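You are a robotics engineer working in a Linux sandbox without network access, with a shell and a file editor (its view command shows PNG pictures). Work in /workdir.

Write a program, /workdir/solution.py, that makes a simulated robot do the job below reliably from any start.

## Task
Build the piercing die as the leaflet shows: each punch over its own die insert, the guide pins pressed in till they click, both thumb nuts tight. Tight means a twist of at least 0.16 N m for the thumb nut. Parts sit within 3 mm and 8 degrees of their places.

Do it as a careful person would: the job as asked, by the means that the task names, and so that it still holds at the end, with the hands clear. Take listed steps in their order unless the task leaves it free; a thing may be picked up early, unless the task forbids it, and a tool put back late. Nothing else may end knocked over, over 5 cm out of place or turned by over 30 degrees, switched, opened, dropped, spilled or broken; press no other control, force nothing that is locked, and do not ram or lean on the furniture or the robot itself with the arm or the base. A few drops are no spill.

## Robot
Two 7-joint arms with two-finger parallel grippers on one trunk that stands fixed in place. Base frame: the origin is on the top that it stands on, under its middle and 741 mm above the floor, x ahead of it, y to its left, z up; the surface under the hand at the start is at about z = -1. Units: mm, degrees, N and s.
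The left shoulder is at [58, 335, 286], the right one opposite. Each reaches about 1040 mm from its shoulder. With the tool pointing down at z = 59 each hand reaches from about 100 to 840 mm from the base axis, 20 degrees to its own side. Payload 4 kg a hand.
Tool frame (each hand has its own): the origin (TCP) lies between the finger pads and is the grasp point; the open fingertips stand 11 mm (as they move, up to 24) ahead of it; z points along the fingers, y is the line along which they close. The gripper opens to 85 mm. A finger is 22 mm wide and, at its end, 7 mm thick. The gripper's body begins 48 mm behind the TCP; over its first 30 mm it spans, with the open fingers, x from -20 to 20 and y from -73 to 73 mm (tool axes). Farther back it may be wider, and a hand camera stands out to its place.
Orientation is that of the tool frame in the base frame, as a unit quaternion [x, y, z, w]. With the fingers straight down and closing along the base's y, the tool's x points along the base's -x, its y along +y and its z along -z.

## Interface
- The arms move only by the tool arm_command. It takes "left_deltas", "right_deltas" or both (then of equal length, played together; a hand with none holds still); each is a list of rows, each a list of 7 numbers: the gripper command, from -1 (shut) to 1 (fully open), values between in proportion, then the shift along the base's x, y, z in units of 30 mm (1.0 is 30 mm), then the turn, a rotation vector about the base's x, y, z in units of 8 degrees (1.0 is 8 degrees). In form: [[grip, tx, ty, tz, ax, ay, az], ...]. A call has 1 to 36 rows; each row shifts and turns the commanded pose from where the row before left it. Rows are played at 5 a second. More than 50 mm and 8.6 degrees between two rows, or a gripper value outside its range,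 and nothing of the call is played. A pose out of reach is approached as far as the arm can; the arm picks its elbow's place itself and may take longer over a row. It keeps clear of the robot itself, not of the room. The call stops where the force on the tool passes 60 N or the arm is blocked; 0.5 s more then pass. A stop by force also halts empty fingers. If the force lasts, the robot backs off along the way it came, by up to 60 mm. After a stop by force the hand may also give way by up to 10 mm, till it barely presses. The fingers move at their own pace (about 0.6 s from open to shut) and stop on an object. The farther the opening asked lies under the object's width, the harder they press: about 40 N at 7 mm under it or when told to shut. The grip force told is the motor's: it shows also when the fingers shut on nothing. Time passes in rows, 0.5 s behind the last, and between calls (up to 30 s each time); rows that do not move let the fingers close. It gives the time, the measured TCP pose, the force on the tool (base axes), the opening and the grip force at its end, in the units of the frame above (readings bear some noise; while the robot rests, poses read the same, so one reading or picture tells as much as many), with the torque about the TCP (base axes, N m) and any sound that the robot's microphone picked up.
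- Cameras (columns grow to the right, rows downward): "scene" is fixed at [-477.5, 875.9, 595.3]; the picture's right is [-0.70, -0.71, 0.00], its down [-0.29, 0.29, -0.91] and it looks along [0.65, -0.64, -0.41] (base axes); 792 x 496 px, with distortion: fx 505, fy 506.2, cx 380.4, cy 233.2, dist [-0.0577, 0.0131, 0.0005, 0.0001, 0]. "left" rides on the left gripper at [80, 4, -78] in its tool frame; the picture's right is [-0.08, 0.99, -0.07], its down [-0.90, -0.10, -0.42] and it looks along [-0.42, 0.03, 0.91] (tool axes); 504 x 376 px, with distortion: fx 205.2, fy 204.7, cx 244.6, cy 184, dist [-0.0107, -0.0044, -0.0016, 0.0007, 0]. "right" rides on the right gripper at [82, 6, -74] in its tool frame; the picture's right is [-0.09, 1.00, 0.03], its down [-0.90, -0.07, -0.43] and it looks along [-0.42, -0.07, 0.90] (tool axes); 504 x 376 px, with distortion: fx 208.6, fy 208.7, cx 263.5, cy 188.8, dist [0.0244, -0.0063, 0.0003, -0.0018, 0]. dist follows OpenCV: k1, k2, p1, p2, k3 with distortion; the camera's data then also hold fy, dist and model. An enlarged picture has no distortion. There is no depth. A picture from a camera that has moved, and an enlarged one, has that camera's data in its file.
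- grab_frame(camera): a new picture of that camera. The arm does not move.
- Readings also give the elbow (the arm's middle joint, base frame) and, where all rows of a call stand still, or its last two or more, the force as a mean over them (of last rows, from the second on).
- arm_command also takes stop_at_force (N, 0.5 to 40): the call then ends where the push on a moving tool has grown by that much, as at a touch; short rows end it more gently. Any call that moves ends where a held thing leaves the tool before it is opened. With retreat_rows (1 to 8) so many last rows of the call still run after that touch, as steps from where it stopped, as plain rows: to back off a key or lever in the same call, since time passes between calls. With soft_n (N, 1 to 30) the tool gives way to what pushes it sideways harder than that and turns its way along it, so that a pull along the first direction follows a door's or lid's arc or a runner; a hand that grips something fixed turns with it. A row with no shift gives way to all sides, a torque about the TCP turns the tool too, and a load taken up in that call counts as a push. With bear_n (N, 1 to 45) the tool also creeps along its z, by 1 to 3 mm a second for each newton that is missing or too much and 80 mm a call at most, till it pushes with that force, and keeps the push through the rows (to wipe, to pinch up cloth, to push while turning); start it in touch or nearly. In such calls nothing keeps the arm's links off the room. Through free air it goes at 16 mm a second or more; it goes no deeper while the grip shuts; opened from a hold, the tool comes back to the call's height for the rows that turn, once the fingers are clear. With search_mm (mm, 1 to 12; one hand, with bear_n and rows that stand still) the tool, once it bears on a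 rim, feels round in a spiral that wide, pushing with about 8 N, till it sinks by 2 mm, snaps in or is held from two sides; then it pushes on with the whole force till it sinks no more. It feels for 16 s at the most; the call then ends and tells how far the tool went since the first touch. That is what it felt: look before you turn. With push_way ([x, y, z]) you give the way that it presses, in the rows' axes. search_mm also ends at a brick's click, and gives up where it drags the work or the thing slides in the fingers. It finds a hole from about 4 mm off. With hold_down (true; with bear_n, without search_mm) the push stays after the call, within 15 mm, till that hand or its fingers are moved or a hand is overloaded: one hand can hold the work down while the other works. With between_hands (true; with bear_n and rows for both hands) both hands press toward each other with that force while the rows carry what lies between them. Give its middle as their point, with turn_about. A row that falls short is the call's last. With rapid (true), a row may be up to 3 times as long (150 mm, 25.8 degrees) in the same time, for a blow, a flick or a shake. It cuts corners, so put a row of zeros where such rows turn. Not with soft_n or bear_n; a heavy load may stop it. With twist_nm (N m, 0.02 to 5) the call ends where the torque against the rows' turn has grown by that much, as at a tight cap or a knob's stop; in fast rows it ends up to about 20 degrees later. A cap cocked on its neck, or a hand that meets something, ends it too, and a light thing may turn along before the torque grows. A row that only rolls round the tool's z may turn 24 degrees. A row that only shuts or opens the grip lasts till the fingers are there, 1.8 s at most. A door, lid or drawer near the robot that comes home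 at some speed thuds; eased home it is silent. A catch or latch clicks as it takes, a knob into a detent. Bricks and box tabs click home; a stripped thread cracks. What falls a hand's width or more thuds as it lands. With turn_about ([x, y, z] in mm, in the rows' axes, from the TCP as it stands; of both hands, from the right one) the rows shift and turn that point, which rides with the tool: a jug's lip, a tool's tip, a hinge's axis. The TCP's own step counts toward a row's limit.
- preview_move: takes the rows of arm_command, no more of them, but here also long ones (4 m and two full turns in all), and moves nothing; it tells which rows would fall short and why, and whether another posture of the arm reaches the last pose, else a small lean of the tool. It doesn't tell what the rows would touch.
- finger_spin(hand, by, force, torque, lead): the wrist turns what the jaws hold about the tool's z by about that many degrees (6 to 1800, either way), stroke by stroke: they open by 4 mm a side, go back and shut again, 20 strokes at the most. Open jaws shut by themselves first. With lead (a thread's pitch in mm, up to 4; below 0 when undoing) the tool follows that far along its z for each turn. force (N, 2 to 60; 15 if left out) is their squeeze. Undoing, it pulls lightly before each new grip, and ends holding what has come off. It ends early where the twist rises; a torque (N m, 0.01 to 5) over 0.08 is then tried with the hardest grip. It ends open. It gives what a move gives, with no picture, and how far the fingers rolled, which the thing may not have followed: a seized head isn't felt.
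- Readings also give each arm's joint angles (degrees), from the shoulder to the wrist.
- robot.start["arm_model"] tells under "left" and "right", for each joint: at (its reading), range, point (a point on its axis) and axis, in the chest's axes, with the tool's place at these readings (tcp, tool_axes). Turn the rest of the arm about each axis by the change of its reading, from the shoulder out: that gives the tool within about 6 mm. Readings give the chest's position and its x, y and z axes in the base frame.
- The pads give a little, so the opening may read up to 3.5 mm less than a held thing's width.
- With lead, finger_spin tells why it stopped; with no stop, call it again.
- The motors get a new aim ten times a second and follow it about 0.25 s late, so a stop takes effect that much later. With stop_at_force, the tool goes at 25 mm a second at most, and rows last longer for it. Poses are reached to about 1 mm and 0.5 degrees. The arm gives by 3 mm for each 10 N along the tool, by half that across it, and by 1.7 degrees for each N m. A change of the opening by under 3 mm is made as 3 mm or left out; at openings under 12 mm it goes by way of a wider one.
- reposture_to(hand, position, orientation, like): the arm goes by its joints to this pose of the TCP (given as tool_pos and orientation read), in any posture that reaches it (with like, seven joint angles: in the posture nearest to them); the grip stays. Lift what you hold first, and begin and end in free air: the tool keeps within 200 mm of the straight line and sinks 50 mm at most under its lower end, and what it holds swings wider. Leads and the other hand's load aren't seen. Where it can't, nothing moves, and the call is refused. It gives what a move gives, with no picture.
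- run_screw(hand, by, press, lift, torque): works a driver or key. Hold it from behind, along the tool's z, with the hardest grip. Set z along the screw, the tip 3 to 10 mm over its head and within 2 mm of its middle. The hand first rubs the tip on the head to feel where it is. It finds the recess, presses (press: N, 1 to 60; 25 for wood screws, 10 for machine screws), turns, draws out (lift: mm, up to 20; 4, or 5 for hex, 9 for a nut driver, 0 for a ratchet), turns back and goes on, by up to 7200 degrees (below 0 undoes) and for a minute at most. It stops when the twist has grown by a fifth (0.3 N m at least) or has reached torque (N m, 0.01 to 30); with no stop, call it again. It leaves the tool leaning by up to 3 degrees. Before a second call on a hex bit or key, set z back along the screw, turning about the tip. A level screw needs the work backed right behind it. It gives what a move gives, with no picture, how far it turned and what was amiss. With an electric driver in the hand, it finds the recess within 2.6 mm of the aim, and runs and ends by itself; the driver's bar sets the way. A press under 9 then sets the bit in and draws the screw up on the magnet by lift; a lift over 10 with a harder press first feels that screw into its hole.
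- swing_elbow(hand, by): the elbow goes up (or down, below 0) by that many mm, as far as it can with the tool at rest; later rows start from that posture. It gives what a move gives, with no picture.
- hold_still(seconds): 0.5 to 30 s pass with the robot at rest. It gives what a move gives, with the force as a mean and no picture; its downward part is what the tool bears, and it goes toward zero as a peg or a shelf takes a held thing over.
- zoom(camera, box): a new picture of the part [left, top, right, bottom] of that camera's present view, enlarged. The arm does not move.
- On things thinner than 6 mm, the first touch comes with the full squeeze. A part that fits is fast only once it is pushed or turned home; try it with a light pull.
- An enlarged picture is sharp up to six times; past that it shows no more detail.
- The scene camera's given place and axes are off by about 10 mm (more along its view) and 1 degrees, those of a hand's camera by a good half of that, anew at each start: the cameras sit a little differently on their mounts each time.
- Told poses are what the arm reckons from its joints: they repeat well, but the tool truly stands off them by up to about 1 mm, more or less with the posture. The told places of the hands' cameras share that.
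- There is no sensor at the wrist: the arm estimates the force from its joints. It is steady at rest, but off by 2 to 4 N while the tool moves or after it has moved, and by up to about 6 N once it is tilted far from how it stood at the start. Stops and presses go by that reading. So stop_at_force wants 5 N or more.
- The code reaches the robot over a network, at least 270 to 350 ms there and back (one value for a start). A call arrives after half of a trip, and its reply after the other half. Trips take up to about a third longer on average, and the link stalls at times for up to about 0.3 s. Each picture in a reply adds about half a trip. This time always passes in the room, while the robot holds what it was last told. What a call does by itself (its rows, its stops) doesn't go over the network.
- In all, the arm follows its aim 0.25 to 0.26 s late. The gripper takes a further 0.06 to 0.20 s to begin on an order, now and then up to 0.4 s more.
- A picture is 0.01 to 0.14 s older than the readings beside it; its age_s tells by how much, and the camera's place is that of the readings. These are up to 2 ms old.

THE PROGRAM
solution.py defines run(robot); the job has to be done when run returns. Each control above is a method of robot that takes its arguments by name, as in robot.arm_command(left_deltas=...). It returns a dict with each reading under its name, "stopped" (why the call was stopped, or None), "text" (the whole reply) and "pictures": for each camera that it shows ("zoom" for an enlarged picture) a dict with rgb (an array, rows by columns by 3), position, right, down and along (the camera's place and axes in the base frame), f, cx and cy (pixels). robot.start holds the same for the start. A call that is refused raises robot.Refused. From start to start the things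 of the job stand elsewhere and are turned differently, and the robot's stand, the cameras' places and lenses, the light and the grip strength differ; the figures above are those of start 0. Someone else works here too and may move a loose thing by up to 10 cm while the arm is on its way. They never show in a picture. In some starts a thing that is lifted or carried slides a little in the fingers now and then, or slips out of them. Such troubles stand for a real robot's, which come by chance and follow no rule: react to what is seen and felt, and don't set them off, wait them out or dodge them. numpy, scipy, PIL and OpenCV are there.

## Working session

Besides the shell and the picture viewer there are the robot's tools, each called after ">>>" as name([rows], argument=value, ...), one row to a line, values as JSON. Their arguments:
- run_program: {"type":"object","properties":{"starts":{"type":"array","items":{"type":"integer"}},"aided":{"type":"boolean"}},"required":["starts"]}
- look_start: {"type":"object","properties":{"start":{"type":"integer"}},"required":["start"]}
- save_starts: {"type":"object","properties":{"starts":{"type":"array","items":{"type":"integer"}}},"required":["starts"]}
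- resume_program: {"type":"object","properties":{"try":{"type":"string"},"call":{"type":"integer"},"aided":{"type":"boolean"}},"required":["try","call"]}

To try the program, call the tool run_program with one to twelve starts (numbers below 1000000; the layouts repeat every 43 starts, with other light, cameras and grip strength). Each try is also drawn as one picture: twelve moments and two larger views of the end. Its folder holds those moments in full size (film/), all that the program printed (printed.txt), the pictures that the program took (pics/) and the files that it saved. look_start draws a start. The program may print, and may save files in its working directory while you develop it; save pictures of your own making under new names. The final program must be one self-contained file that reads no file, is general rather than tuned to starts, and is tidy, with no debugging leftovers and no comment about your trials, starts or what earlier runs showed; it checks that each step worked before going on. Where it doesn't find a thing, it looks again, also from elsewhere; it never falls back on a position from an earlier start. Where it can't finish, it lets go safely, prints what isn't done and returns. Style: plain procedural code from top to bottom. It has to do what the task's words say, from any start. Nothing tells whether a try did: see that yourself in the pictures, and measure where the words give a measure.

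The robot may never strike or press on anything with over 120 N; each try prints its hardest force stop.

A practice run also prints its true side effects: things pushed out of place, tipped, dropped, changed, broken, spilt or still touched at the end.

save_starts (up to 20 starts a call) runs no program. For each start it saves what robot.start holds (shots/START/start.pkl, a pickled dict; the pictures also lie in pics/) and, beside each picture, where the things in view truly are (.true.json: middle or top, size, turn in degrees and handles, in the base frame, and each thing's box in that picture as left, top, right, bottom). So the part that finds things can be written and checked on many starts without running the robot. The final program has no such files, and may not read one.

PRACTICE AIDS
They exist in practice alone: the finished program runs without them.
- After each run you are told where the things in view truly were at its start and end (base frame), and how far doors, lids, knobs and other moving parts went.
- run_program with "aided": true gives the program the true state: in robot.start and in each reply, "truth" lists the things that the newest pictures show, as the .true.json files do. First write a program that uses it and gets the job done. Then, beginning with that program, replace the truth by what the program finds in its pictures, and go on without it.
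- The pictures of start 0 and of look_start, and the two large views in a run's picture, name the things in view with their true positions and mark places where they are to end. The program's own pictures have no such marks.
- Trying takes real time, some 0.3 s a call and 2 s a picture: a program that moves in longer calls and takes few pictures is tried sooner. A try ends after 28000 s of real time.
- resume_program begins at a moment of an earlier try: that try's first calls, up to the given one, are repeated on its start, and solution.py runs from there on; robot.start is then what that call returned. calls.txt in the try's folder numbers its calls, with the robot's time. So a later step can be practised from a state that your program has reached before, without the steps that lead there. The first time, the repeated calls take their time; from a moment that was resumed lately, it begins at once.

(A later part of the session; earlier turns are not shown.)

```bash
cd /workdir; cat src/f_world.py src/h_plan.py
```

```text
# ---------------------------------------------------------------- what stands where

def place_of(body):
    return body['pose'][:3, 3]


def moved(pose, body):
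    return dict(body, pose=pose @ body['pose'])


def near(bodies, point, distance):
    return [body for body in bodies if distance_to(body, point) < distance]


def die():
    """The shoe, once it is found, and the parts built onto it."""
    shoe = STATE['shoe']
    return [shoe] + [moved(shoe['pose'], part) for part in STATE['built']] if shoe else []


def is_over_shoe(body):
    return np.isfinite(first_hit(STATE['shoe'], place_of(body) + 150 * UP, -UP))


def scene(without=None):
    return [body for body in STATE['robot parts'] + STATE['fixtures'] + die() + STATE['loose'] if body is not without]


def surroundings(part, point):
    """What the hand may meet when it holds the part at a point: the larger a thing, the farther off it counts."""
    return [body for body in scene(part) if distance_to(body, point) < 130 + SHAPES[body['kind']]['extent']]


def forget(part):
    STATE['loose'] = [other for other in STATE['loose'] if other is not part]


def doubt(part):
    """Forgets a part, so that it is looked for anew and needs better evidence to be found at the same place."""
    forget(part)
    STATE['doubted'].append(part)
    STATE['leads'].insert(0, place_of(part))


def floor_at(points):
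    """Height of the nearest surface under each point that a part can rest on."""
    drop = points[..., 2] - STATE['table']
    for body in STATE['fixtures'] + die():
        drop = np.minimum(drop, first_hit(body, points, -UP))
    return points[..., 2] - drop


def is_overhung(tools):
    """Whether the post's foot, which juts out over the table, is in the way up from the tool pose(s)."""
    return distance_to(STATE['robot parts'][0], tools[..., :3, 3] * (1, 1, 0) + 94 * UP) < 45


def over(tools, height):
    """The tool pose(s) raised by a height: straight up, but at first along the fingers where they are overhung."""
    back = min(height, HOVER) * is_overhung(tools) / tools[..., 2, 2]
    return shift(back * tools[..., 0, 2], back * tools[..., 1, 2], height) @ tools


def gap_under(body):
    """How far a body is over the floor: its lowest points count, unless they hang over an edge."""
    points = apply(body['pose'], skin(body['kind']))
    lowest = points[points[:, 2] < points[:, 2].min() + 2]
    gap = (lowest[:, 2] - floor_at(lowest + 5 * UP)).min()
    return gap if gap < 5 else max(0, (points[:, 2] - floor_at(points + 5 * UP)).min())


def clutter_distance(points):
    """Level distance to the nearest place where furniture or some other thing may stand."""
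    cells = np.clip(((points - MAP_CORNER - STATE['table'] * UP) / MAP_CELL).astype(int), 0, MAP_CELLS - 1)
    return STATE['clutter'][cells[..., 0], cells[..., 1], cells[..., 2]]


def headroom(points):
    """Which share of the air over each point is free of furniture and other things."""
    heights = STATE['table'] + MAP_CORNER[2] + MAP_CELL[2] * np.arange(0.5, MAP_CELLS[2] - 1)
    return np.mean([clutter_distance(points * (1, 1, 0) + height * UP) > 0 for height in heights], 0)


# ---------------------------------------------------------------- planning grips and ways

@lru_cache(64)
def hand_hull(width, gap=0):
    """Points all over the hand (tool frame) as it shuts by gap to width, each with the distance that it has to keep.

    The corners of the pads come first.
    """
    boxes = [(box, 0.9, 100) for box in finger_boxes(width)[::5]]
    boxes += zip(finger_boxes(width + gap), (0.9, 1.5, 2.5, 2.5, 3) * 2, (5, 6, 9, 9, 11) * 2)
    link = np.linspace((0, width / 2 + 24.8, fingertip(width) - 51.5), (0, 55 + width / 12, -64 - width / 3.6), 6)[:4]
    boxes += [(((joint + (0, gap / 2, 0)) * (1, side, 1) + [(-13.5, -5, -5), (13.5, 5, 5)]), 2.5, 11)
              for joint in link for side in (1, -1)]
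    boxes += [(box, 5, 14) for box in (((66, -24, -116), (102, 24, -73)), ((-57, -25, -122), (66, 25, -78)))]
    boxes += [(box, 10, 28) for box in (((-40, -40, -130), (40, 40, -82)), ((-45, -45, -170), (77, 45, -130)),
                                        ((-42, -42, -360), (42, 42, -170)))]
    return np.vstack([np.insert(box_points(*box, spacing), 3, margin, 1) for box, margin, spacing in boxes])


def boxed(bodies):
    """The bodies, each with the middle and the half sizes of a box around it."""
    skins = [apply(body['pose'], skin(body['kind'])) for body in bodies]
    return [(body, (points.max(0) + points.min(0)) / 2, np.ptp(points, axis=0) / 2)
            for body, points in zip(bodies, skins)]


def crowding(tools, hull, obstacles, comfort=0.3):
    """A cost for each tool pose that grows as the hull comes close to anything; infinite if it touches."""
    x, y, z = np.moveaxis(tools[:, :3, :3] @ hull[:, :3].T + tools[:, :3, 3:], 1, 0)
    least, heed = hull[:, 3] / 3, 2 * hull[:, 3] + comfort
    rooms = [((z - STATE['table'] - least) / (heed - least)).min(1)]
    lowest = z - heed
    for body, middle, half in obstacles:
        i, j = np.nonzero(lowest < middle[2] + half[2])
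        close = np.maximum(np.abs(x[i, j] - middle[0]) - half[0], np.abs(y[i, j] - middle[1]) - half[1]) < heed[j]
        if close.any():
            i, j = i[close], j[close]
            distances = distance_to(body, np.c_[x[i, j], y[i, j], z[i, j]]) - 3 * (body['kind'] == 'leaflet')
            rooms.append(np.ones(len(tools)))
            np.minimum.at(rooms[-1], i, (distances - least[j]) / (heed - least)[j])
    clutter = np.maximum(0, 1 - clutter_distance(np.stack([axis[:, ::5] for axis in (x, y, z)], -1)) / 20)
    return (np.where(np.array(rooms) > 0, 12 * np.maximum(0, 1 - np.array(rooms)) ** 2, np.inf).sum(0)
            + 7 * clutter.max(1) + 35 * clutter.mean(1))


def strain(hand, tools):
    """A cost for each tool pose that grows toward the ends of the joints and toward the other arm.

    It is infinite out of reach, and where the forearm would meet a fixture.
    """
    joints = joints_for(hand, tools)
    mirrored = joints * (SIDE[hand], 1, 1, 1, 1, 1, 1)
    slack = np.minimum(mirrored - JOINT_LOW, JOINT_HIGH - mirrored)
    wrist = tools[..., :3, :] @ (0, 0, -HAND_LENGTH, 1)
    elbow = SHOULDER[hand] + UPPER_ARM * (turn(z=joints[..., 0]) @ turn(y=joints[..., 1]))[..., :3, 2]
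    apart = np.linalg.norm(np.array([tools[..., :2, 3], wrist[..., :2]]) - SHOULDER[hand][:2] * (1, -1), axis=-1).min(0)
    costs = (np.where(slack > 0, 2 * np.exp(-np.abs(slack) / 8), np.inf).sum(-1) + np.abs(joints[..., 6]) / 300
             + np.maximum(0, 240 - apart) / 4)
    for body in STATE['fixtures']:
        if body['kind'] == 'leaflet':
            costs = np.where(distance_to(body, np.linspace(wrist, elbow, 6)).min(0) > 70, costs, np.inf)
    return costs


def reluctance(hand, tools):
    """A small cost for each tool pose that is turned against the present one, a larger one if its like has failed."""
    costs = np.minimum(1, 4 * np.linalg.norm((tools - tool_pose(hand))[:, :3, :3], axis=(1, 2)))
    for failed in STATE['failed'][hand]:
        change = (tools - failed) ** 2
        costs += np.exp(-change[:, :2, 3].sum(1) / 40 ** 2) * (2 + 10 * np.exp(-2 * change[:, :3, :3].sum((1, 2))))
    return costs


def roomiest(hand, tools, costs, hull, obstacles):
    """Cost and index of the best of the tool poses to be come at from above; the cost is infinite if none will do."""
    costs = np.where((tools[:, 2, 2] < -0.45) & (np.abs(tools[:, 2, 1]) < 0.2), costs, np.inf)
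    if (usable := np.isfinite(costs)).any():
        costs[usable] += np.where(np.isfinite(crowding(tools[usable], hull[:16], obstacles)), 0, np.inf)
    if (usable := np.isfinite(costs)).any():
        costs[usable] += (1, 0.5) @ strain(hand, shift(z=[[0], [90]]) @ tools[usable])
    best = np.inf, 0
    for batch in np.array_split(np.argsort(costs), 1 + len(costs) // 6) if usable.any() else ():
        total = costs[batch]
        if total[0] >= best[0] - 0.2:
            break
        for lift in (0, HOVER, 2 * HOVER) if is_overhung(tools[batch]).any() else (0, HOVER):
            batch, total = batch[total < best[0] - 0.2], total[total < best[0] - 0.2]
            if len(batch):
                total = total + crowding(over(tools[batch], lift), hull, obstacles)
        if len(batch):
            best = min(best, (total.min(), batch[total.argmin()]))
    return best


@lru_cache(None)
def grips(kind):
    """The ways to hold a part, best first: cost, width, extra opening, and the tool's pose in the part's frame."""
    form = SHAPES[kind]
    _, _, z0, z1, a, b, _ = form['solids'][0]
    upper = max(z1 - 5.7, (z0 + z1) / 2)
    overturning = () if form['flips'] else (105, 120, 135, 150, 165, 180)
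    leans = (12, 25) if 'plate' in kind else (12, 25, 38, 52, 65, 78, 90) + overturning
    across = [(0.09 * min(abs(lean), abs(abs(lean) - 90)), 2 * (b or a),
               (0, -3.5, 3.5, -6.5, 6.5) + ((-8.5, 8.5) if abs(lean) > 90 else ()),
               shift(z=upper if abs(lean) <= 90 else z0 + z1 - upper) @ turn(z=spin) @ turn(x=180) @ turn(y=lean))
              for lean in (0, *leans, *np.negative(leans)) for spin in ((0, 180) if form['fold'] == 1 else (0,))]
    end_to_end = [(4, form['top'] - form['foot'], (0, -5, 5, -8.5, 8.5), turn(x=way)) for way in (90, -90)]
    found = [(cost + 0.3 * (6.5 - sink + abs(aside) + 12 - gap), width, gap,
              pose @ shift(aside, 0, sink - fingertip(width)))
             for cost, width, asides, pose in across + end_to_end if width < 60
             for aside, sink, gap in product(asides, (2.5, 4.5, 6.5), (12, 5))]
    return sorted(found, key=lambda grip: grip[0])


def alike(kind, poses):
    """All poses in which a part looks the same as in the given ones, along a new first axis."""
    form = SHAPES[kind]
    if not form['fold']:
        poses = poses @ turn(z=np.degrees(np.arctan2(poses[:, 2, 1], poses[:, 2, 0] + 0.01)))
    turns = turn(z=np.arange(0, 360, 360 / (form['fold'] or 24)))
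    if form['flips']:
        turns = np.vstack([turns, turns @ turn(x=180)])
    return poses @ turns[:, None]


def access(part, poses, costs):
    """A function that tells, for a grip and a hand, the cost and the pose of the best of these poses of the part."""
    kind = part['kind']
    obstacles = boxed(surroundings(part, poses[0, :3, 3]))
    poses = alike(kind, poses)
    costs, poses = np.tile(costs, len(poses)), poses.reshape(-1, 4, 4)

    @lru_cache(None)
    def best_for(number, hand):
        _, width, gap, grip = grips(kind)[number]
        tools = poses @ grip
        cost, index = roomiest(hand, tools, costs + reluctance(hand, tools), hand_hull(width, gap), obstacles)
        return cost, poses[index]
    return best_for


def access_here(part):
    return access(part, part['pose'][None], [0])


def access_to_seat(part, step):
    """A part may be let go somewhat over its place once it is guided, but the higher, the more it costs."""
    kind, place, entry = step
    guided = entry - place[2] - SHAPES[kind]['foot']
    rises = np.zeros(1) if kind == 'thumb nut' else np.arange(0, min(19, guided - 3.5), 3)
    best_for = access(part, STATE['shoe']['pose'] @ shift(*place) @ shift(z=rises), 12 * rises / guided)

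    def square_on(number, hand):
        grip = grips(kind)[number][3]
        return best_for(number, hand) if np.allclose([*grip[:2, 3], grip[2, 2]], (0, 0, -1)) else (np.inf, None)
    return square_on if kind == 'thumb nut' else best_for


def plan_move(kind, source, target, limit=COST_LIMIT):
    """The cheapest way to take a part from a source to a target (as given by access) in one grip, or None."""
    best, lowest = None, limit
    for (number, (cost, width, gap, grip)), hand in product(enumerate(grips(kind)), HANDS):
        if cost + 1.5 < lowest and cost + target(number, hand)[0] < lowest:
            total = cost + target(number, hand)[0] + source(number, hand)[0]
            if total < lowest:
                lowest = total
                best = dict(cost=total, hand=hand, width=width, gap=gap, grip=grip, source=source(number, hand)[1],
                            target=target(number, hand)[1])
    return best


def free_spots(part):
    """Points of the table or a board with much room around them, well within reach, best first."""
    grid = level_grid((220, -560), (520, 561), 20).reshape(-1, 3)
    grid[:, 2] = floor_at(grid + 14 * UP)
    things = [body for body in scene(part) if SHAPES[body['kind']]['colour'] != 'wood']
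    room = np.min([distance_to(body, grid + 14 * UP) for body in things] + [clutter_distance(grid)], 0)
    around = grid[:, None] + box_points((-36, -36, 50), (36, 36, 50), 6)
    merits = np.minimum(room, 90) * (np.ptp(floor_at(around), axis=1) < 1) - np.abs(grid[:, 1]) / 15
    spots = []
    while len(spots) < 4 and merits.max() > 10:
        spots.append(grid[merits.argmax()])
        merits *= np.linalg.norm(grid - spots[-1], axis=1) > 110
    return spots


def access_to_rests(part, poses, costs):
    """If the fingers would meet the table, a part may be let go just over it."""
    return access(part, np.vstack([poses, shift(z=4) @ poses]), np.r_[costs, np.add(costs, 6)])


def rests_at(part, spot, seat):
    """The poses in which a part can rest on a spot, and the cost from each to the seat, maybe by way of another."""
    kind, poses, costs = part['kind'], [], []
    for tilt in (0, 90, 180) if part['pose'][2, 2] < -0.3 else (0, 90):
        stopover = poses and access_to_rests(part, poses, np.add(costs, 5))
        for body in resting(kind, spot + 0.5 * UP, [tilt], coarse=True):
            here = access(part, body['pose'][None], [0])
            onward = plan_move(kind, here, seat) if seat else dict(cost=0)
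            onward = onward or stopover and plan_move(kind, stopover, here, COST_LIMIT + max(costs))
            may_topple = tilt == 0 and ('punch' in kind or 'pin' in kind)
            if onward:
                poses.append(body['pose'])
                costs.append(onward['cost'] + 40 * may_topple)
    return poses, costs


def access_to_spot(part, seat, limit):
    """Access to a free spot to which a part can be moved, turned so that it can best go on to its seat; or None."""
    here, best, lowest = access_here(part), None, limit
    for spot in free_spots(part):
        poses, costs = rests_at(part, spot, seat)
        plan = poses and plan_move(part['kind'], access_to_rests(part, poses, costs), here,
                                   min(lowest, COST_LIMIT + max(costs)))
        if plan:
            best, lowest = dict(part, pose=plan['source']), plan['cost']
        if best and lowest < 40:
            break
    return best and access_to_rests(part, [shift(z=0.5 - gap_under(best)) @ best['pose']], [0])


def pushers(part, bearing):
    """Tool poses with the shut fingers low behind a part, to push it toward the bearing, and a cost for each."""
    frame = shift(*place_of(part)) @ turn(z=bearing)
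    rear, _, low = local(frame, apply(part['pose'], skin(part['kind']))).min(0)
    options = list(product((14, 22), (0, 5, -5), range(0, 360, 90), (0, 25, -25, 45, -45)))
    tools = [pointing((rear - back, aside, low + 3 + 0.19 * abs(tilt)), heading, tilt)
             for back, aside, heading, tilt in options]
    costs = [back / 4 + abs(aside) / 5 + abs(tilt) / 20 for back, aside, _, tilt in options]
    return frame @ tools @ shift(z=-fingertip(0)), np.array(costs)


def plan_shove(part):
    """How the shut fingers can best push a part toward more room: the hand, its first pose and its shift."""
    others, start, plans = surroundings(part, place_of(part)), place_of(part), []
    tall = [body for body in others if SHAPES[body['kind']]['extent'] > 250]
    core, obstacles, hull = apply(part['pose'], 0.7 * skin(part['kind'])), boxed(others), hand_hull(0)
    for bearing, length, hand in product(range(0, 360, 15), (35, 55), HANDS):
        path = np.linspace(0, length * turn(z=bearing)[:3, 0], 5)[1:]
        swept, end = core + 0.8 * path[:, None], start + 0.8 * path[-1]
        cornered = any(distance_to(body, end) < min(60, distance_to(body, start)) for body in tall)
        if cornered or min(distance_to(other, swept).min() for other in others) == 0 or clutter_distance(end) < 30:
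            continue
        room = np.mean([min(distance_to(other, end + z * UP) for other in others) for z in (10, 80)])
        tools, costs = pushers(part, bearing)
        costs += strain(hand, shift(*path[-1]) @ tools) + reluctance(hand, tools) - room / 4 + length / 10
        for offset in path:
            if (usable := np.isfinite(costs)).any():
                costs[usable] += crowding(shift(*offset) @ tools[usable], hull, obstacles) / 2
        cost, index = roomiest(hand, tools, costs, hull, obstacles + boxed([part]))
        plans.append((cost, hand, tools[index], path[-1]))
    plans = sorted((plan for plan in plans if np.isfinite(plan[0])), key=lambda plan: plan[0])
    for plan in plans[:24]:
        there = access(part, shift(*0.7 * plan[3]) @ part['pose'][None], [0])
        if plan_move(part['kind'], there, there, 50):
            return plan[1:]
    return plans[0][1:] if plans else (None, None, None)


def raised(pose, height):
    return shift(z=max(0, STATE['table'] + height - pose[2, 3])) @ pose


def swing(hand, start, joints, end):
    """The poses that the tool passes when all joints turn evenly, from angles that hold at or under the start."""
    poses = tool_for(hand, np.linspace(joints, joints_for(hand, end), 30))
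    return shift(*np.linspace((start - poses[0])[:3, 3], 0, 30).T) @ poses


def neutral(hand, bearing):
    """An easy pose high over the table, in a direction from the shoulder."""
    return shift(*SHOULDER[hand][:2]) @ turn(z=bearing) @ pointing((350, 0, 330), 0)


def plan_route(hand, goal):
    """The poses between which the arm swings by its joints, from above where it is to above the goal."""
    start, held = tool_pose(hand), STATE['held']
    hull = hand_hull(round(opening(hand)))
    if held:
        hull = np.vstack([hull, np.insert(apply(held['pose'], skin(held['kind'])), 3, 3, 1)])
    obstacles, best, lowest = boxed(scene()), None, np.inf
    for detour, height in product((0, 1), range(100, 341, 40)):
        route = [raised(start, height), raised(goal, height)]
        if detour:
            route[1:1] = [neutral(hand, joints_for(hand, pose)[0]) for pose in route]
        cost = height / 60 + 4 * detour
        if cost > lowest or np.isinf(strain(hand, np.array(route[int(route[0][2, 3] == start[2, 3]):]))).any():
            continue
        for first, last in zip(route, route[1:]):
            joints = joint_angles(hand) if first is route[0] else joints_for(hand, first)
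            cost += crowding(swing(hand, first, joints, last), hull, obstacles, 30).max()
        for low, high in ((start, route[0]), (goal, route[-1])):
            cost += crowding(np.linspace(low, high, 6), hull, boxed(STATE['robot parts'])).max()
        if cost < lowest:
            best, lowest = route, cost
    return best or [start, neutral(hand, joints_for(hand, start)[0]), neutral(hand, joints_for(hand, goal)[0]), goal]
```

```bash
cd /workdir; cat src/i_move.py; cat src/g_detect.py
```

```text
# ---------------------------------------------------------------- getting about and looking

def is_at(hand, pose):
    return np.abs(step_between(tool_pose(hand), pose)).max() < 3


def holding(hand):
    return bool(STATE['held']) and abs(opening(hand) - STATE['held']['width']) < 5


def has_reached(hand, goal):
    """Tells whether the tool is at the goal, after one gentle try if it is nearly there; a failure is remembered."""
    if not is_at(hand, goal) and np.abs(step_between(tool_pose(hand), goal)).max() < 12:
        STATE['aim'][hand] = tool_pose(hand)
        follow(hand, [goal], stride=2, stop_at_force=8)
    if not is_at(hand, goal):
        STATE['failed'][hand].append(goal)
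    return is_at(hand, goal)


def travel(hand, goal):
    """Takes the tool through free air to the goal, unless it loses its load; the other arm first makes way."""
    if STATE['busy'] not in (hand, None):
        park()
    STATE['busy'], loaded, route = hand, holding(hand), []
    if np.abs(step_between(tool_pose(hand), goal) * (1, 1, 0, 1, 1, 1)).max() > 8:
        route = plan_route(hand, goal)
    for k, pose in enumerate(route + [goal]):
        if is_at(hand, pose):
            continue
        if k == len(route):
            feel(hand, pose, 12, stride=10)
        elif k == 0:
            follow(hand, [pose], stride=30)
        elif not reposture(hand, pose):
            follow(hand, swing(hand, tool_pose(hand), joint_angles(hand), pose)[1:])
        if holding(hand) != loaded:
            return False
        if (k or not route) and not has_reached(hand, pose):
            STATE['failed'][hand] += [goal] * (pose is not goal)
            return False
    return True


def park():
    hand = STATE['busy']
    if hand and not any(travel(hand, neutral(hand, 60 * SIDE[hand])) for _ in range(3)):
        raise RuntimeError(f'the {hand} arm could not get out of the way')
    STATE['busy'] = None


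def zoomed(hand, box, fingers=False):
    return make_view(hand, call('zoom', camera=hand, box=box)['pictures']['zoom'], opening(hand), fingers)


def look(hand, points, margin, fingers=False):
    """An enlarged view that holds the points and a margin (mm) around them."""
    camera = STATE['cameras'][hand]
    points = np.reshape(points, (-1, 1, 3)) + margin * np.vstack([np.eye(3), -np.eye(3)])
    pixels = project(dict(camera, pose=tool_pose(hand) @ camera['mount']), points.reshape(-1, 3)).clip(0, (504, 376))
    half = np.maximum(np.ptp(pixels, axis=0) / 2, (42, 32))
    middle = np.clip((pixels.min(0) + pixels.max(0)) / 2, half, (504, 376) - half)
    return zoomed(hand, np.round(np.r_[middle - half, middle + half]).astype(int).tolist(), fingers)


def look_at(hand, body, margin):
    return look(hand, apply(body['pose'], skin(body['kind'])), margin)


def scan(x, y, height=400, hands=HANDS):
    """Views of the table (one, or none if no hand gets there) from about over a point."""
    options, headings, obstacles = [], np.arange(-90, 91, 15), boxed(scene())
    for hand, ahead, tilt, z in product(hands, (0, 60, -60, 120), (0, 12), {height, 400}):
        tools = pointing((x + ahead, y, STATE['table'] + z), headings, tilt) @ shift(-80, 0, 78)
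        costs = (strain(hand, tools) + reluctance(hand, tools) / 2 + np.abs(headings) / 90 + abs(ahead) / 40 + z / 40
                 - tilt / 20 + 2 * (y * SIDE[hand] < 0))
        options += [(cost, hand, tool) for cost, tool in zip(costs, tools) if np.isfinite(cost)]
    for _, hand, tool in sorted(options, key=lambda option: option[0]):
        if crowding(tool[None], hand_hull(85), obstacles, 30)[0] < 1:
            return [stitch([zoomed(hand, box) for box in SCAN_BOXES])] if travel(hand, tool) else []
    return []


# ---------------------------------------------------------------- getting to know the workplace

def heading_of(pose):
    return np.degrees(np.arctan2(pose[1, 0], pose[0, 0]))


def find_fixture(kind, views, centre, reach, yaws, lifts=(0,), lean=0):
    """The best fit of a large thing, looked for around a centre."""
    views = sorted(views, key=lambda view: abs(place_of(view)[1] - centre[1]))[:6]
    guesses = [dict(kind=kind, pose=shift(*centre) @ turn(z=yaw) @ turn(y=-lean)) for yaw in yaws]
    slack = (30, 30, 5, 1, 5, 20) if lean else (30, 30, 5, 0.01, 0.01, 20)
    fits = [fit(guess, views, (8, 6, 4, 3, 2, 1.5), slack=slack)
            for guess in search(guesses, views, reach, 6, lifts)[:3]]
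    return max(fits, key=lambda body: body['match'] * body['length'])


def find_shoe(hand):
    """Finds the shoe roughly, with a camera that is not calibrated yet, and the leaflet behind it."""
    views, best = [], dict(match=0)
    for x, y in product((350, 250), (150, -100, 330, -250)):
        for view in scan(x, y, hands=[hand]):
            views.append(view)
            shoe = find_fixture('shoe', [view], (310, y, 20), (150, 200), range(0, 360, 5), (-18, 0, 18))
            best = max(best, dict(shoe, match=shoe['match'] * min(1, shoe['length'] / 1100)), key=lambda b: b['match'])
        if best['match'] > 0.55 and len(views) > 1:
            STATE.update(shoe=best, table=place_of(best)[2] - 22)
            STATE['fixtures'] = find_leaflet(views)
            return
    raise RuntimeError('the die shoe was not found')


def find_leaflet(views):
    centre = (520, place_of(STATE['shoe'])[1], STATE['table'] + 7)
    leaflet = find_fixture('leaflet', views, centre, (110, 180), np.arange(-20, 21, 2.5), lean=60)
    foot = shift(*place_of(leaflet)[:2], STATE['table']) @ turn(z=heading_of(leaflet['pose']))
    return [leaflet, dict(kind='leaflet foot', pose=foot)]


def calibration_poses(hand):
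    """Five poses from which the shoe is seen, turned against each other as far as is comfortable."""
    tools = np.array([pointing(place_of(STATE['shoe']), heading, tilt) @ shift(-20, 0, -180)
                      for heading in range(0, 360, 15) for tilt in (-15, 0, 15, 28)])
    costs = strain(hand, tools) + crowding(tools, hand_hull(85), boxed(scene()), 50)
    chosen = [costs.argmin()]
    while len(chosen) < 5:
        differences = (tools[:, None] - tools[chosen])[..., :3, :3] * (1, 1, 3)
        chosen.append((3 * np.linalg.norm(differences, axis=(2, 3)).min(1) - costs).argmax())
    return sorted(tools[chosen], key=lambda tool: joints_for(hand, tool)[6])


def calibrate(hand):
    """Finds how the hand's camera really sits, from views of the shoe and of the finger pads."""
    shoe, views, fits = STATE['shoe'], [], []
    for tool in calibration_poses(hand):
        travel(hand, tool)
        views.append(look_at(hand, shoe, 35))
        for half_turn in (0, 180):
            guesses = [dict(shoe, pose=shoe['pose'] @ turn(z=half_turn + yaw)) for yaw in (-3, 0, 3)]
            guess = search(guesses, views[-1:], (44, 44), 4, np.arange(-32, 33, 8))[0]
            fits.append(fit(guess, views[-1:], (6, 4, 3, 2, 1.5, 1), slack=(20, 20, 20, 2, 2, 5)))
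    shoes = max(fits[::2], fits[1::2], key=lambda shoes: sum(body['match'] for body in shoes))
    good = [k for k, body in enumerate(shoes) if body['match'] > 0.75 * max(other['match'] for other in shoes)]
    views, shoes = [views[k] for k in good], [shoes[k] for k in good]
    adjust_camera(hand, views, shoes, [], (1.5, 1, 1))
    pad_views = []
    for width in (85, 24):
        set_grip(hand, width)
        pad_views.append(look(hand, apply(tool_pose(hand), pad_edges(width)[0]), 8, fingers=True))
    pose, match = adjust_camera(hand, views, shoes, pad_views, (2, 1.5, 1, 0.7, 0.5))
    top = apply(pose, [[(x, y, 0) for x in range(-100, 101, 20) for y in (-50, -28, 28, 50)]])
    pixels = np.vstack([sample(view, top)[0] for view in views])
    STATE['cameras'][hand]['grey'] = np.median(brightness(pixels[pixels[:, 3] == 255]), 0)
    STATE.update(shoe=dict(shoe, pose=shift(*pose[:3, 3]) @ turn(z=heading_of(pose))), table=pose[2, 3] - 22)
    return len(views) > 2 and match > 0.3


def survey(hands=HANDS, xs=(210, 430), first=470):
    """Views of the whole table, or of the side of one hand."""
    rows = [y for y in place_of(STATE['shoe'])[1] + np.arange(first, -620, -200) if HANDS[int(y < 0)] in hands]
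    return [view for k, y in enumerate(rows) for x in xs[::(-1) ** k] for view in scan(x, y, hands=hands)]


def missing_kinds():
    known = Counter(part['kind'] for part in STATE['loose'] + STATE['built'])
    return list((Counter(kind for kind, _, _ in STEPS) - known).elements())


def find_all_parts(views):
    x, y = min(place_of(view)[0] for view in views), place_of(STATE['shoe'])[1]
    return find_parts(views, missing_kinds(), (min(20, x - 120), y - 720), (680, y + 660))


def explore():
    """Calibrates both cameras and finds the shoe, the boards, the leaflet and the parts."""
    for hand in HANDS:
        follow(hand, [raised(tool_pose(hand), 330)])
    for hand in sorted(HANDS, key=lambda hand: -SIDE[hand] * tool_pose(hand)[1, 3]):
        STATE['busy'] = hand
        park()
    find_shoe('left')
    views = []
    for hand in HANDS:
        if not calibrate(hand):
            find_shoe(hand)
            if not calibrate(hand):
                raise RuntimeError(f'the {hand} camera could not be calibrated')
        views += survey([hand])
    y, z = place_of(STATE['shoe'])[1], STATE['table'] + 12
    STATE['fixtures'] = [find_fixture(kind, views, (370, y + offset, z), (150, 180), range(-30, 31, 3))
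                         for kind, offset in (('parts board', 350), ('plate board', -350))] + find_leaflet(views)
    map_clutter(views)
    STATE['leads'] = find_all_parts(views)


# ---------------------------------------------------------------- finding loose parts

def hue(shades):
    return shades[..., ::2] - shades[..., 1:2]


def disc(radius):
    return cv2.getStructuringElement(cv2.MORPH_ELLIPSE, (2 * round(radius) + 1,) * 2)


def known_surfaces(view, size):
    """Per pixel, which surface should show (0 table, 1 board, 2 rack, from 3 on the die's) and if a body hides it."""
    material, hidden = np.zeros((2, *size), np.uint8)
    decks = [body['kind'] for body in die() if SHAPES[body['kind']]['extent'] > 90]
    prisms = [(body, prism) for body in scene() for role in ('solids', 'holes') for prism in SHAPES[body['kind']][role]]
    for body, prism in sorted(prisms, key=lambda pair: place_of(pair[0])[2] + pair[1][3]):
        form, points = SHAPES[body['kind']], apply(body['pose'], prism_points(prism))
        if form['colour'] == 'wood' and prism in form['solids']:
            paint(material, view, points, 1 if prism == form['solids'][0] else 2)
        else:
            paint(hidden, view, points, 1)
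        if body['kind'] in decks and prism == form['solids'][0]:
            top = points[prism_points(prism)[:, 2] == prism[3]]
            paint(material, view, top, 3 + decks.index(body['kind']))
            paint(hidden, view, top, 0)
    return material, hidden


def foreground(view):
    """A coarse copy of a downward view whose image holds, per pixel, the colour of what no known body explains.

    0 is unknown, 1 is background, and from 2 on the colours follow in the order of COLOURS.
    """
    image = cv2.resize(view['image'], None, fx=0.5, fy=0.5, interpolation=cv2.INTER_AREA)
    view = dict(view, f=view['f'] / 2, centre=view['centre'] / 2 - 0.25)
    shades = brightness(image) - STATE['cameras'][view['hand']]['grey']
    hues, light = hue(shades), shades[..., 1]
    material, hidden = known_surfaces(view, light.shape)
    shown = cv2.dilate(hidden | (image[..., 3] < 255), disc(1)) == 0
    plain = np.zeros(light.shape, bool)
    for value in np.unique(material[shown]):
        typical = hues[shown & (material == value) & ((hues[..., 0] < -0.07) | (value > 0))]
        usual = np.median(typical, 0) if len(typical) else np.float32(HUES['table'])
        strength = np.clip(hues @ usual / (usual @ usual + 1e-6), 0.7, 1.1)[..., None]
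        around = cv2.dilate((material == value).astype(np.uint8), disc(2)) > 0
        plain |= around & (np.linalg.norm(hues - strength * usual, axis=2) < 0.06)
    weight = (plain & shown & (material <= 3)).astype(np.float32)
    light = light - cv2.blur(light * weight, (41, 41)) / (cv2.blur(weight, (41, 41)) + 1e-6)
    for value in np.unique(material[shown & (material > 3)]):
        light[material == value] -= np.median(light[shown & (material == value)])
    plain &= (material < 3) | (np.abs(light) < 0.25)
    labels = 3 + np.linalg.norm(hues[..., None, :] - np.float32(list(HUES.values())), axis=3).argmin(2)
    labels[(labels == 3) & (light < -0.1)] = 2
    odd = (~plain & (labels < 2 + len(COLOURS))).astype(np.uint8)
    odd = cv2.morphologyEx(odd, cv2.MORPH_OPEN, disc(1)) > 0
    return dict(view, image=(np.where(odd, labels, 1) * shown).astype(np.uint8))


def labels_at(mask, points):
    return cv2.remap(mask['image'], project(mask, points).astype(np.float32), None, cv2.INTER_NEAREST)


def shows(labels, colour):
    return np.isin(labels, [COLOURS.index(name) + 2 for name in MAY_LOOK.get(colour, [colour])])


def colour_votes(masks, grid, wanted):
    """For each point of a grid, how far the views agree that it shows one of the wanted colours."""
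    labels = np.array([labels_at(mask, grid) for mask in masks])
    own = np.any([shows(labels, colour) for colour in wanted], 0).sum(0)
    return (own / (own + 1.5 * (labels == 1).sum(0) + 0.3 * (labels > 1).sum(0) + 0.3)).astype(np.float32)


def resting(kind, point, tilts, coarse=False):
    """The body in all its distinct turns at the given tilts, with its lowest point at the height of point."""
    form = SHAPES[kind]
    step, roll_step = (45, 45) if coarse else (240 / form['extent'], 240 / form['solids'][0][4])
    rolls = 360 / form['fold'] * fractions(360 / form['fold'], roll_step) if form['fold'] else [0]
    poses = []
    for tilt in tilts:
        if tilt % 180 == 0 and (tilt == 0 or not form['flips']):
            poses += list(turn(z=rolls) @ turn(y=tilt))
        elif 'plate' not in kind and (tilt <= 90 or not form['flips']):
            span = 180 if tilt == 90 and form['flips'] else 360
            poses += list(turn(z=span * fractions(span, step if tilt == 90 else 1.6 * step)) @ turn(y=tilt))
    return [dict(kind=kind, pose=shift(*point - apply(pose, skin(kind))[:, 2].min() * UP) @ pose) for pose in poses]


def lean_of(body):
    """By how many degrees a body is off standing or lying."""
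    return (angle_between(body['pose'][:3, 2], UP) + 45) % 90 - 45


def levelled(body):
    """A body that all but stands or lies is taken to do so exactly."""
    if abs(lean_of(body)) > 90 / SHAPES[body['kind']]['extent']:
        return None
    axis = unit(np.cross(body['pose'][:3, 2], UP))
    return dict(body, pose=nudged(body['pose'], np.r_[0, 0, 0, lean_of(body) * axis]))


def grounded(body):
    """A body that is just over or under the floor is taken to rest on it."""
    return moved(shift(z=-gap_under(body)), body) if abs(gap_under(body)) < 4.8 else body


def refine(body, views, others, reaches=(3, 2, 1.5, 1)):
    """Fits a loose part to the views: resting level on the floor under it, unless the pictures say otherwise."""
    free = fit(body, views, reaches, others, slack=(5, 5, 2, 6, 6, 10))
    if (sunk := STATE['table'] - apply(free['pose'], skin(body['kind']))[:, 2].min()) > 1:
        free = fit(moved(shift(z=sunk - 0.5), free), views, reaches[1:], others, slack=(5, 5, 0.1, 1, 1, 10))
    level = levelled(free) or levelled(body)
    if level is None:
        return free
    level = fit(grounded(level), views, reaches[1:], others, slack=(5, 5, 0.1, 0.01, 0.01, 10))
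    return level if level['match'] > free['match'] - 0.05 else free


def merit(body, masks):
    """How well edges, colour and support speak for a fitted part: about 0.6 or more for a true one."""
    points = apply(body['pose'], skin(body['kind']) * (0.8, 0.8, 0.95))
    others = near(scene(), place_of(body), 120)
    labels = np.vstack([labels_at(mask, points[None]) for mask in masks])
    shown, sightings = (labels > 0).sum() + 1, np.minimum(1, 3 * (labels > 0).mean(1)).sum()
    own, filled = shows(labels, SHAPES[body['kind']]['colour']).sum() / shown, (labels > 1).sum() / shown
    looks = max(0, 0.3 - own) + 0.5 * max(0, 0.7 - filled) + 0.35 * max(0, 1.7 - sightings)
    hovering = min(0.3, 0.03 * max(0, abs(gap_under(body)) - 2.5))
    buried = sum(is_inside(other, points + 2.5 * UP).mean() for other in others)
    leans_on_nothing = abs(lean_of(body)) > 10 and all(distance_to(other, points).min() > 8 for other in others)
    upside_down = body['pose'][2, 2] < -0.9
    covered = 0.3 * (1 - headroom(place_of(body))) ** 2
    doubts = sum(np.linalg.norm(place_of(other) - place_of(body)) < 6
                 for other in STATE['doubted'] if other['kind'] == body['kind'])
    return (body['match'] * min(1, body['length'] / 120) - looks - hovering - buried - covered
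            - 0.05 * (abs(lean_of(body)) > 1) - 0.08 * leans_on_nothing - 0.12 * upside_down - 0.04 * doubts)


def identify(kinds, point, views, masks):
    """The part of one of the kinds that best explains the pictures around a point."""
    others = near(scene(), point, 70)
    shown = [k for k, mask in enumerate(masks) if labels_at(mask, point[None, None])[0, 0]]
    shown = sorted(shown, key=lambda k: np.linalg.norm(place_of(views[k]) - point))[:4]
    views, masks = [views[k] for k in shown], [masks[k] for k in shown]
    floors = floor_at(point + box_points((-24, -24, 15), (24, 24, 15), 3)) - STATE['table']
    best = dict(merit=0)
    for tilt_groups in (((0, 180), (90,)), ((22, 158), (45, 135), (68, 112))) if shown else ():
        for kind, tilts in product(kinds, tilt_groups):
            guesses = resting(kind, np.r_[point[:2], STATE['table']], tilts)
            reach, step, lifts = SHAPES[kind]['extent'] + 6, 2.4, np.unique(np.round(floors / 4)) * 4
            if 'plate' in kind:
                step, lifts = 5, np.union1d(lifts, [20])
            for guess in search(guesses, views[:3], (reach, reach), step, lifts, touching=point)[:3] if guesses else ():
                body = refine(guess, views, others, (1.3 * step, step, 1.5, 1))
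                best = max(best, dict(body, merit=merit(body, masks)), key=lambda found: found['merit'])
        if best['merit'] > 0.68:
            break
    return best


def level_grid(low, high, pitch):
    return np.insert(np.moveaxis(np.mgrid[low[0]:high[0]:pitch, low[1]:high[1]:pitch], 0, -1).astype(float),
                     2, STATE['table'], -1)


def map_clutter(views):
    """Notes, level by level, the wide areas through which no bare table is seen: furniture and other things."""
    masks = [foreground(view) for view in views]
    grid = level_grid(MAP_CORNER, MAP_CORNER + MAP_CELL * MAP_CELLS, MAP_CELL[0])
    bare = floor_at(grid + 115 * UP) < STATE['table'] + 1
    beside_robot = np.min([distance_to(body, grid) for body in STATE['robot parts']], 0) < 70
    free = True
    for level in range(MAP_CELLS[2] - 1):
        labels = np.array([labels_at(mask, grid + (15 + level * MAP_CELL[2]) * UP) for mask in masks])
        unseen = labels.max(0) == 0
        odd = bare & (cv2.blur(np.float32((labels > 1).sum(0) > 2 * (labels == 1).sum(0)), (5, 5)) > 0.3)
        wide = cv2.morphologyEx(np.uint8(odd | unseen), cv2.MORPH_OPEN, disc(5 if level else 8))
        areas = cv2.connectedComponents(1 - cv2.dilate(wide, disc(1)))[1]
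        table = areas == np.bincount(areas[areas > 0], minlength=2).argmax()
        free = np.where(cv2.dilate(np.uint8(unseen), disc(2)), free, table) | beside_robot
        cells = np.minimum(100, cv2.distanceTransform(np.uint8(free), cv2.DIST_L2, 3))
        STATE['clutter'][..., level] = MAP_CELL[0] * cells


def find_parts(views, wanted, low, high, least=0.5):
    """Adds to the loose parts those of the wanted kinds (a list with repeats) that show between two corners.

    The clearest are taken first, down to the least merit.
    Returns the points at which something of a wanted colour showed but could not be made out, the likeliest first.
    """
    masks = [foreground(view) for view in views]
    grid = level_grid(low, high, 3)
    grid[..., 2] = floor_at(grid + 105 * UP)
    busy = cv2.blur(colour_votes(masks, grid, COLOURS), (31, 31)) * (grid[..., 2] < STATE['table'] + 1)
    remote = np.min([distance_to(body, grid) for body in STATE['fixtures'][:2] + die()[:1]], 0)
    weight = np.exp(-(busy / 0.25) ** 2) / (1 + (remote / 250) ** 2) * headroom(grid) ** 2
    wanted, leads = list(wanted), []
    for needed, colour in product(np.arange(least, 0.6, 0.08)[::-1], SEARCH_ORDER):
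        lifts, votes, misses = (8, 20, 48) if colour == 'black' else (8, 20), None, 0
        while misses < 6 and (kinds := sorted({kind for kind in wanted if SHAPES[kind]['colour'] == colour})):
            if votes is None:
                votes = weight * [cv2.GaussianBlur(colour_votes(masks, grid + lift * UP, [colour]), (0, 0), 2)
                                  for lift in lifts]
            if votes.max() < 0.06:
                break
            k, i, j = np.unravel_index(votes.argmax(), votes.shape)
            point = grid[i, j] + lifts[k] * UP
            votes *= np.linalg.norm(grid[..., :2] - point[:2], axis=2) > 14
            if colour_votes(masks, point + box_points((-6, -6, 0), (6, 6, 0), 3)[None], [colour]).mean() < 0.05:
                continue
            body = identify(kinds, point, views, masks)
            if body['merit'] < needed:
                misses += 1
                leads.append((body['merit'], colour, point))
                continue
            STATE['loose'].append(body)
            wanted.remove(body['kind'])
            for mask, solid in product(masks, SHAPES[body['kind']]['solids']):
                paint(mask['image'], mask, apply(body['pose'], prism_points(solid) * 1.05), 0)
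    colours, points = [SHAPES[kind]['colour'] for kind in wanted], []
    for _, colour, point in sorted(leads, key=lambda lead: -lead[0]):
        if colour in colours and all(np.linalg.norm(point - other) > 70 for other in points):
            points.append(point)
    return points
```

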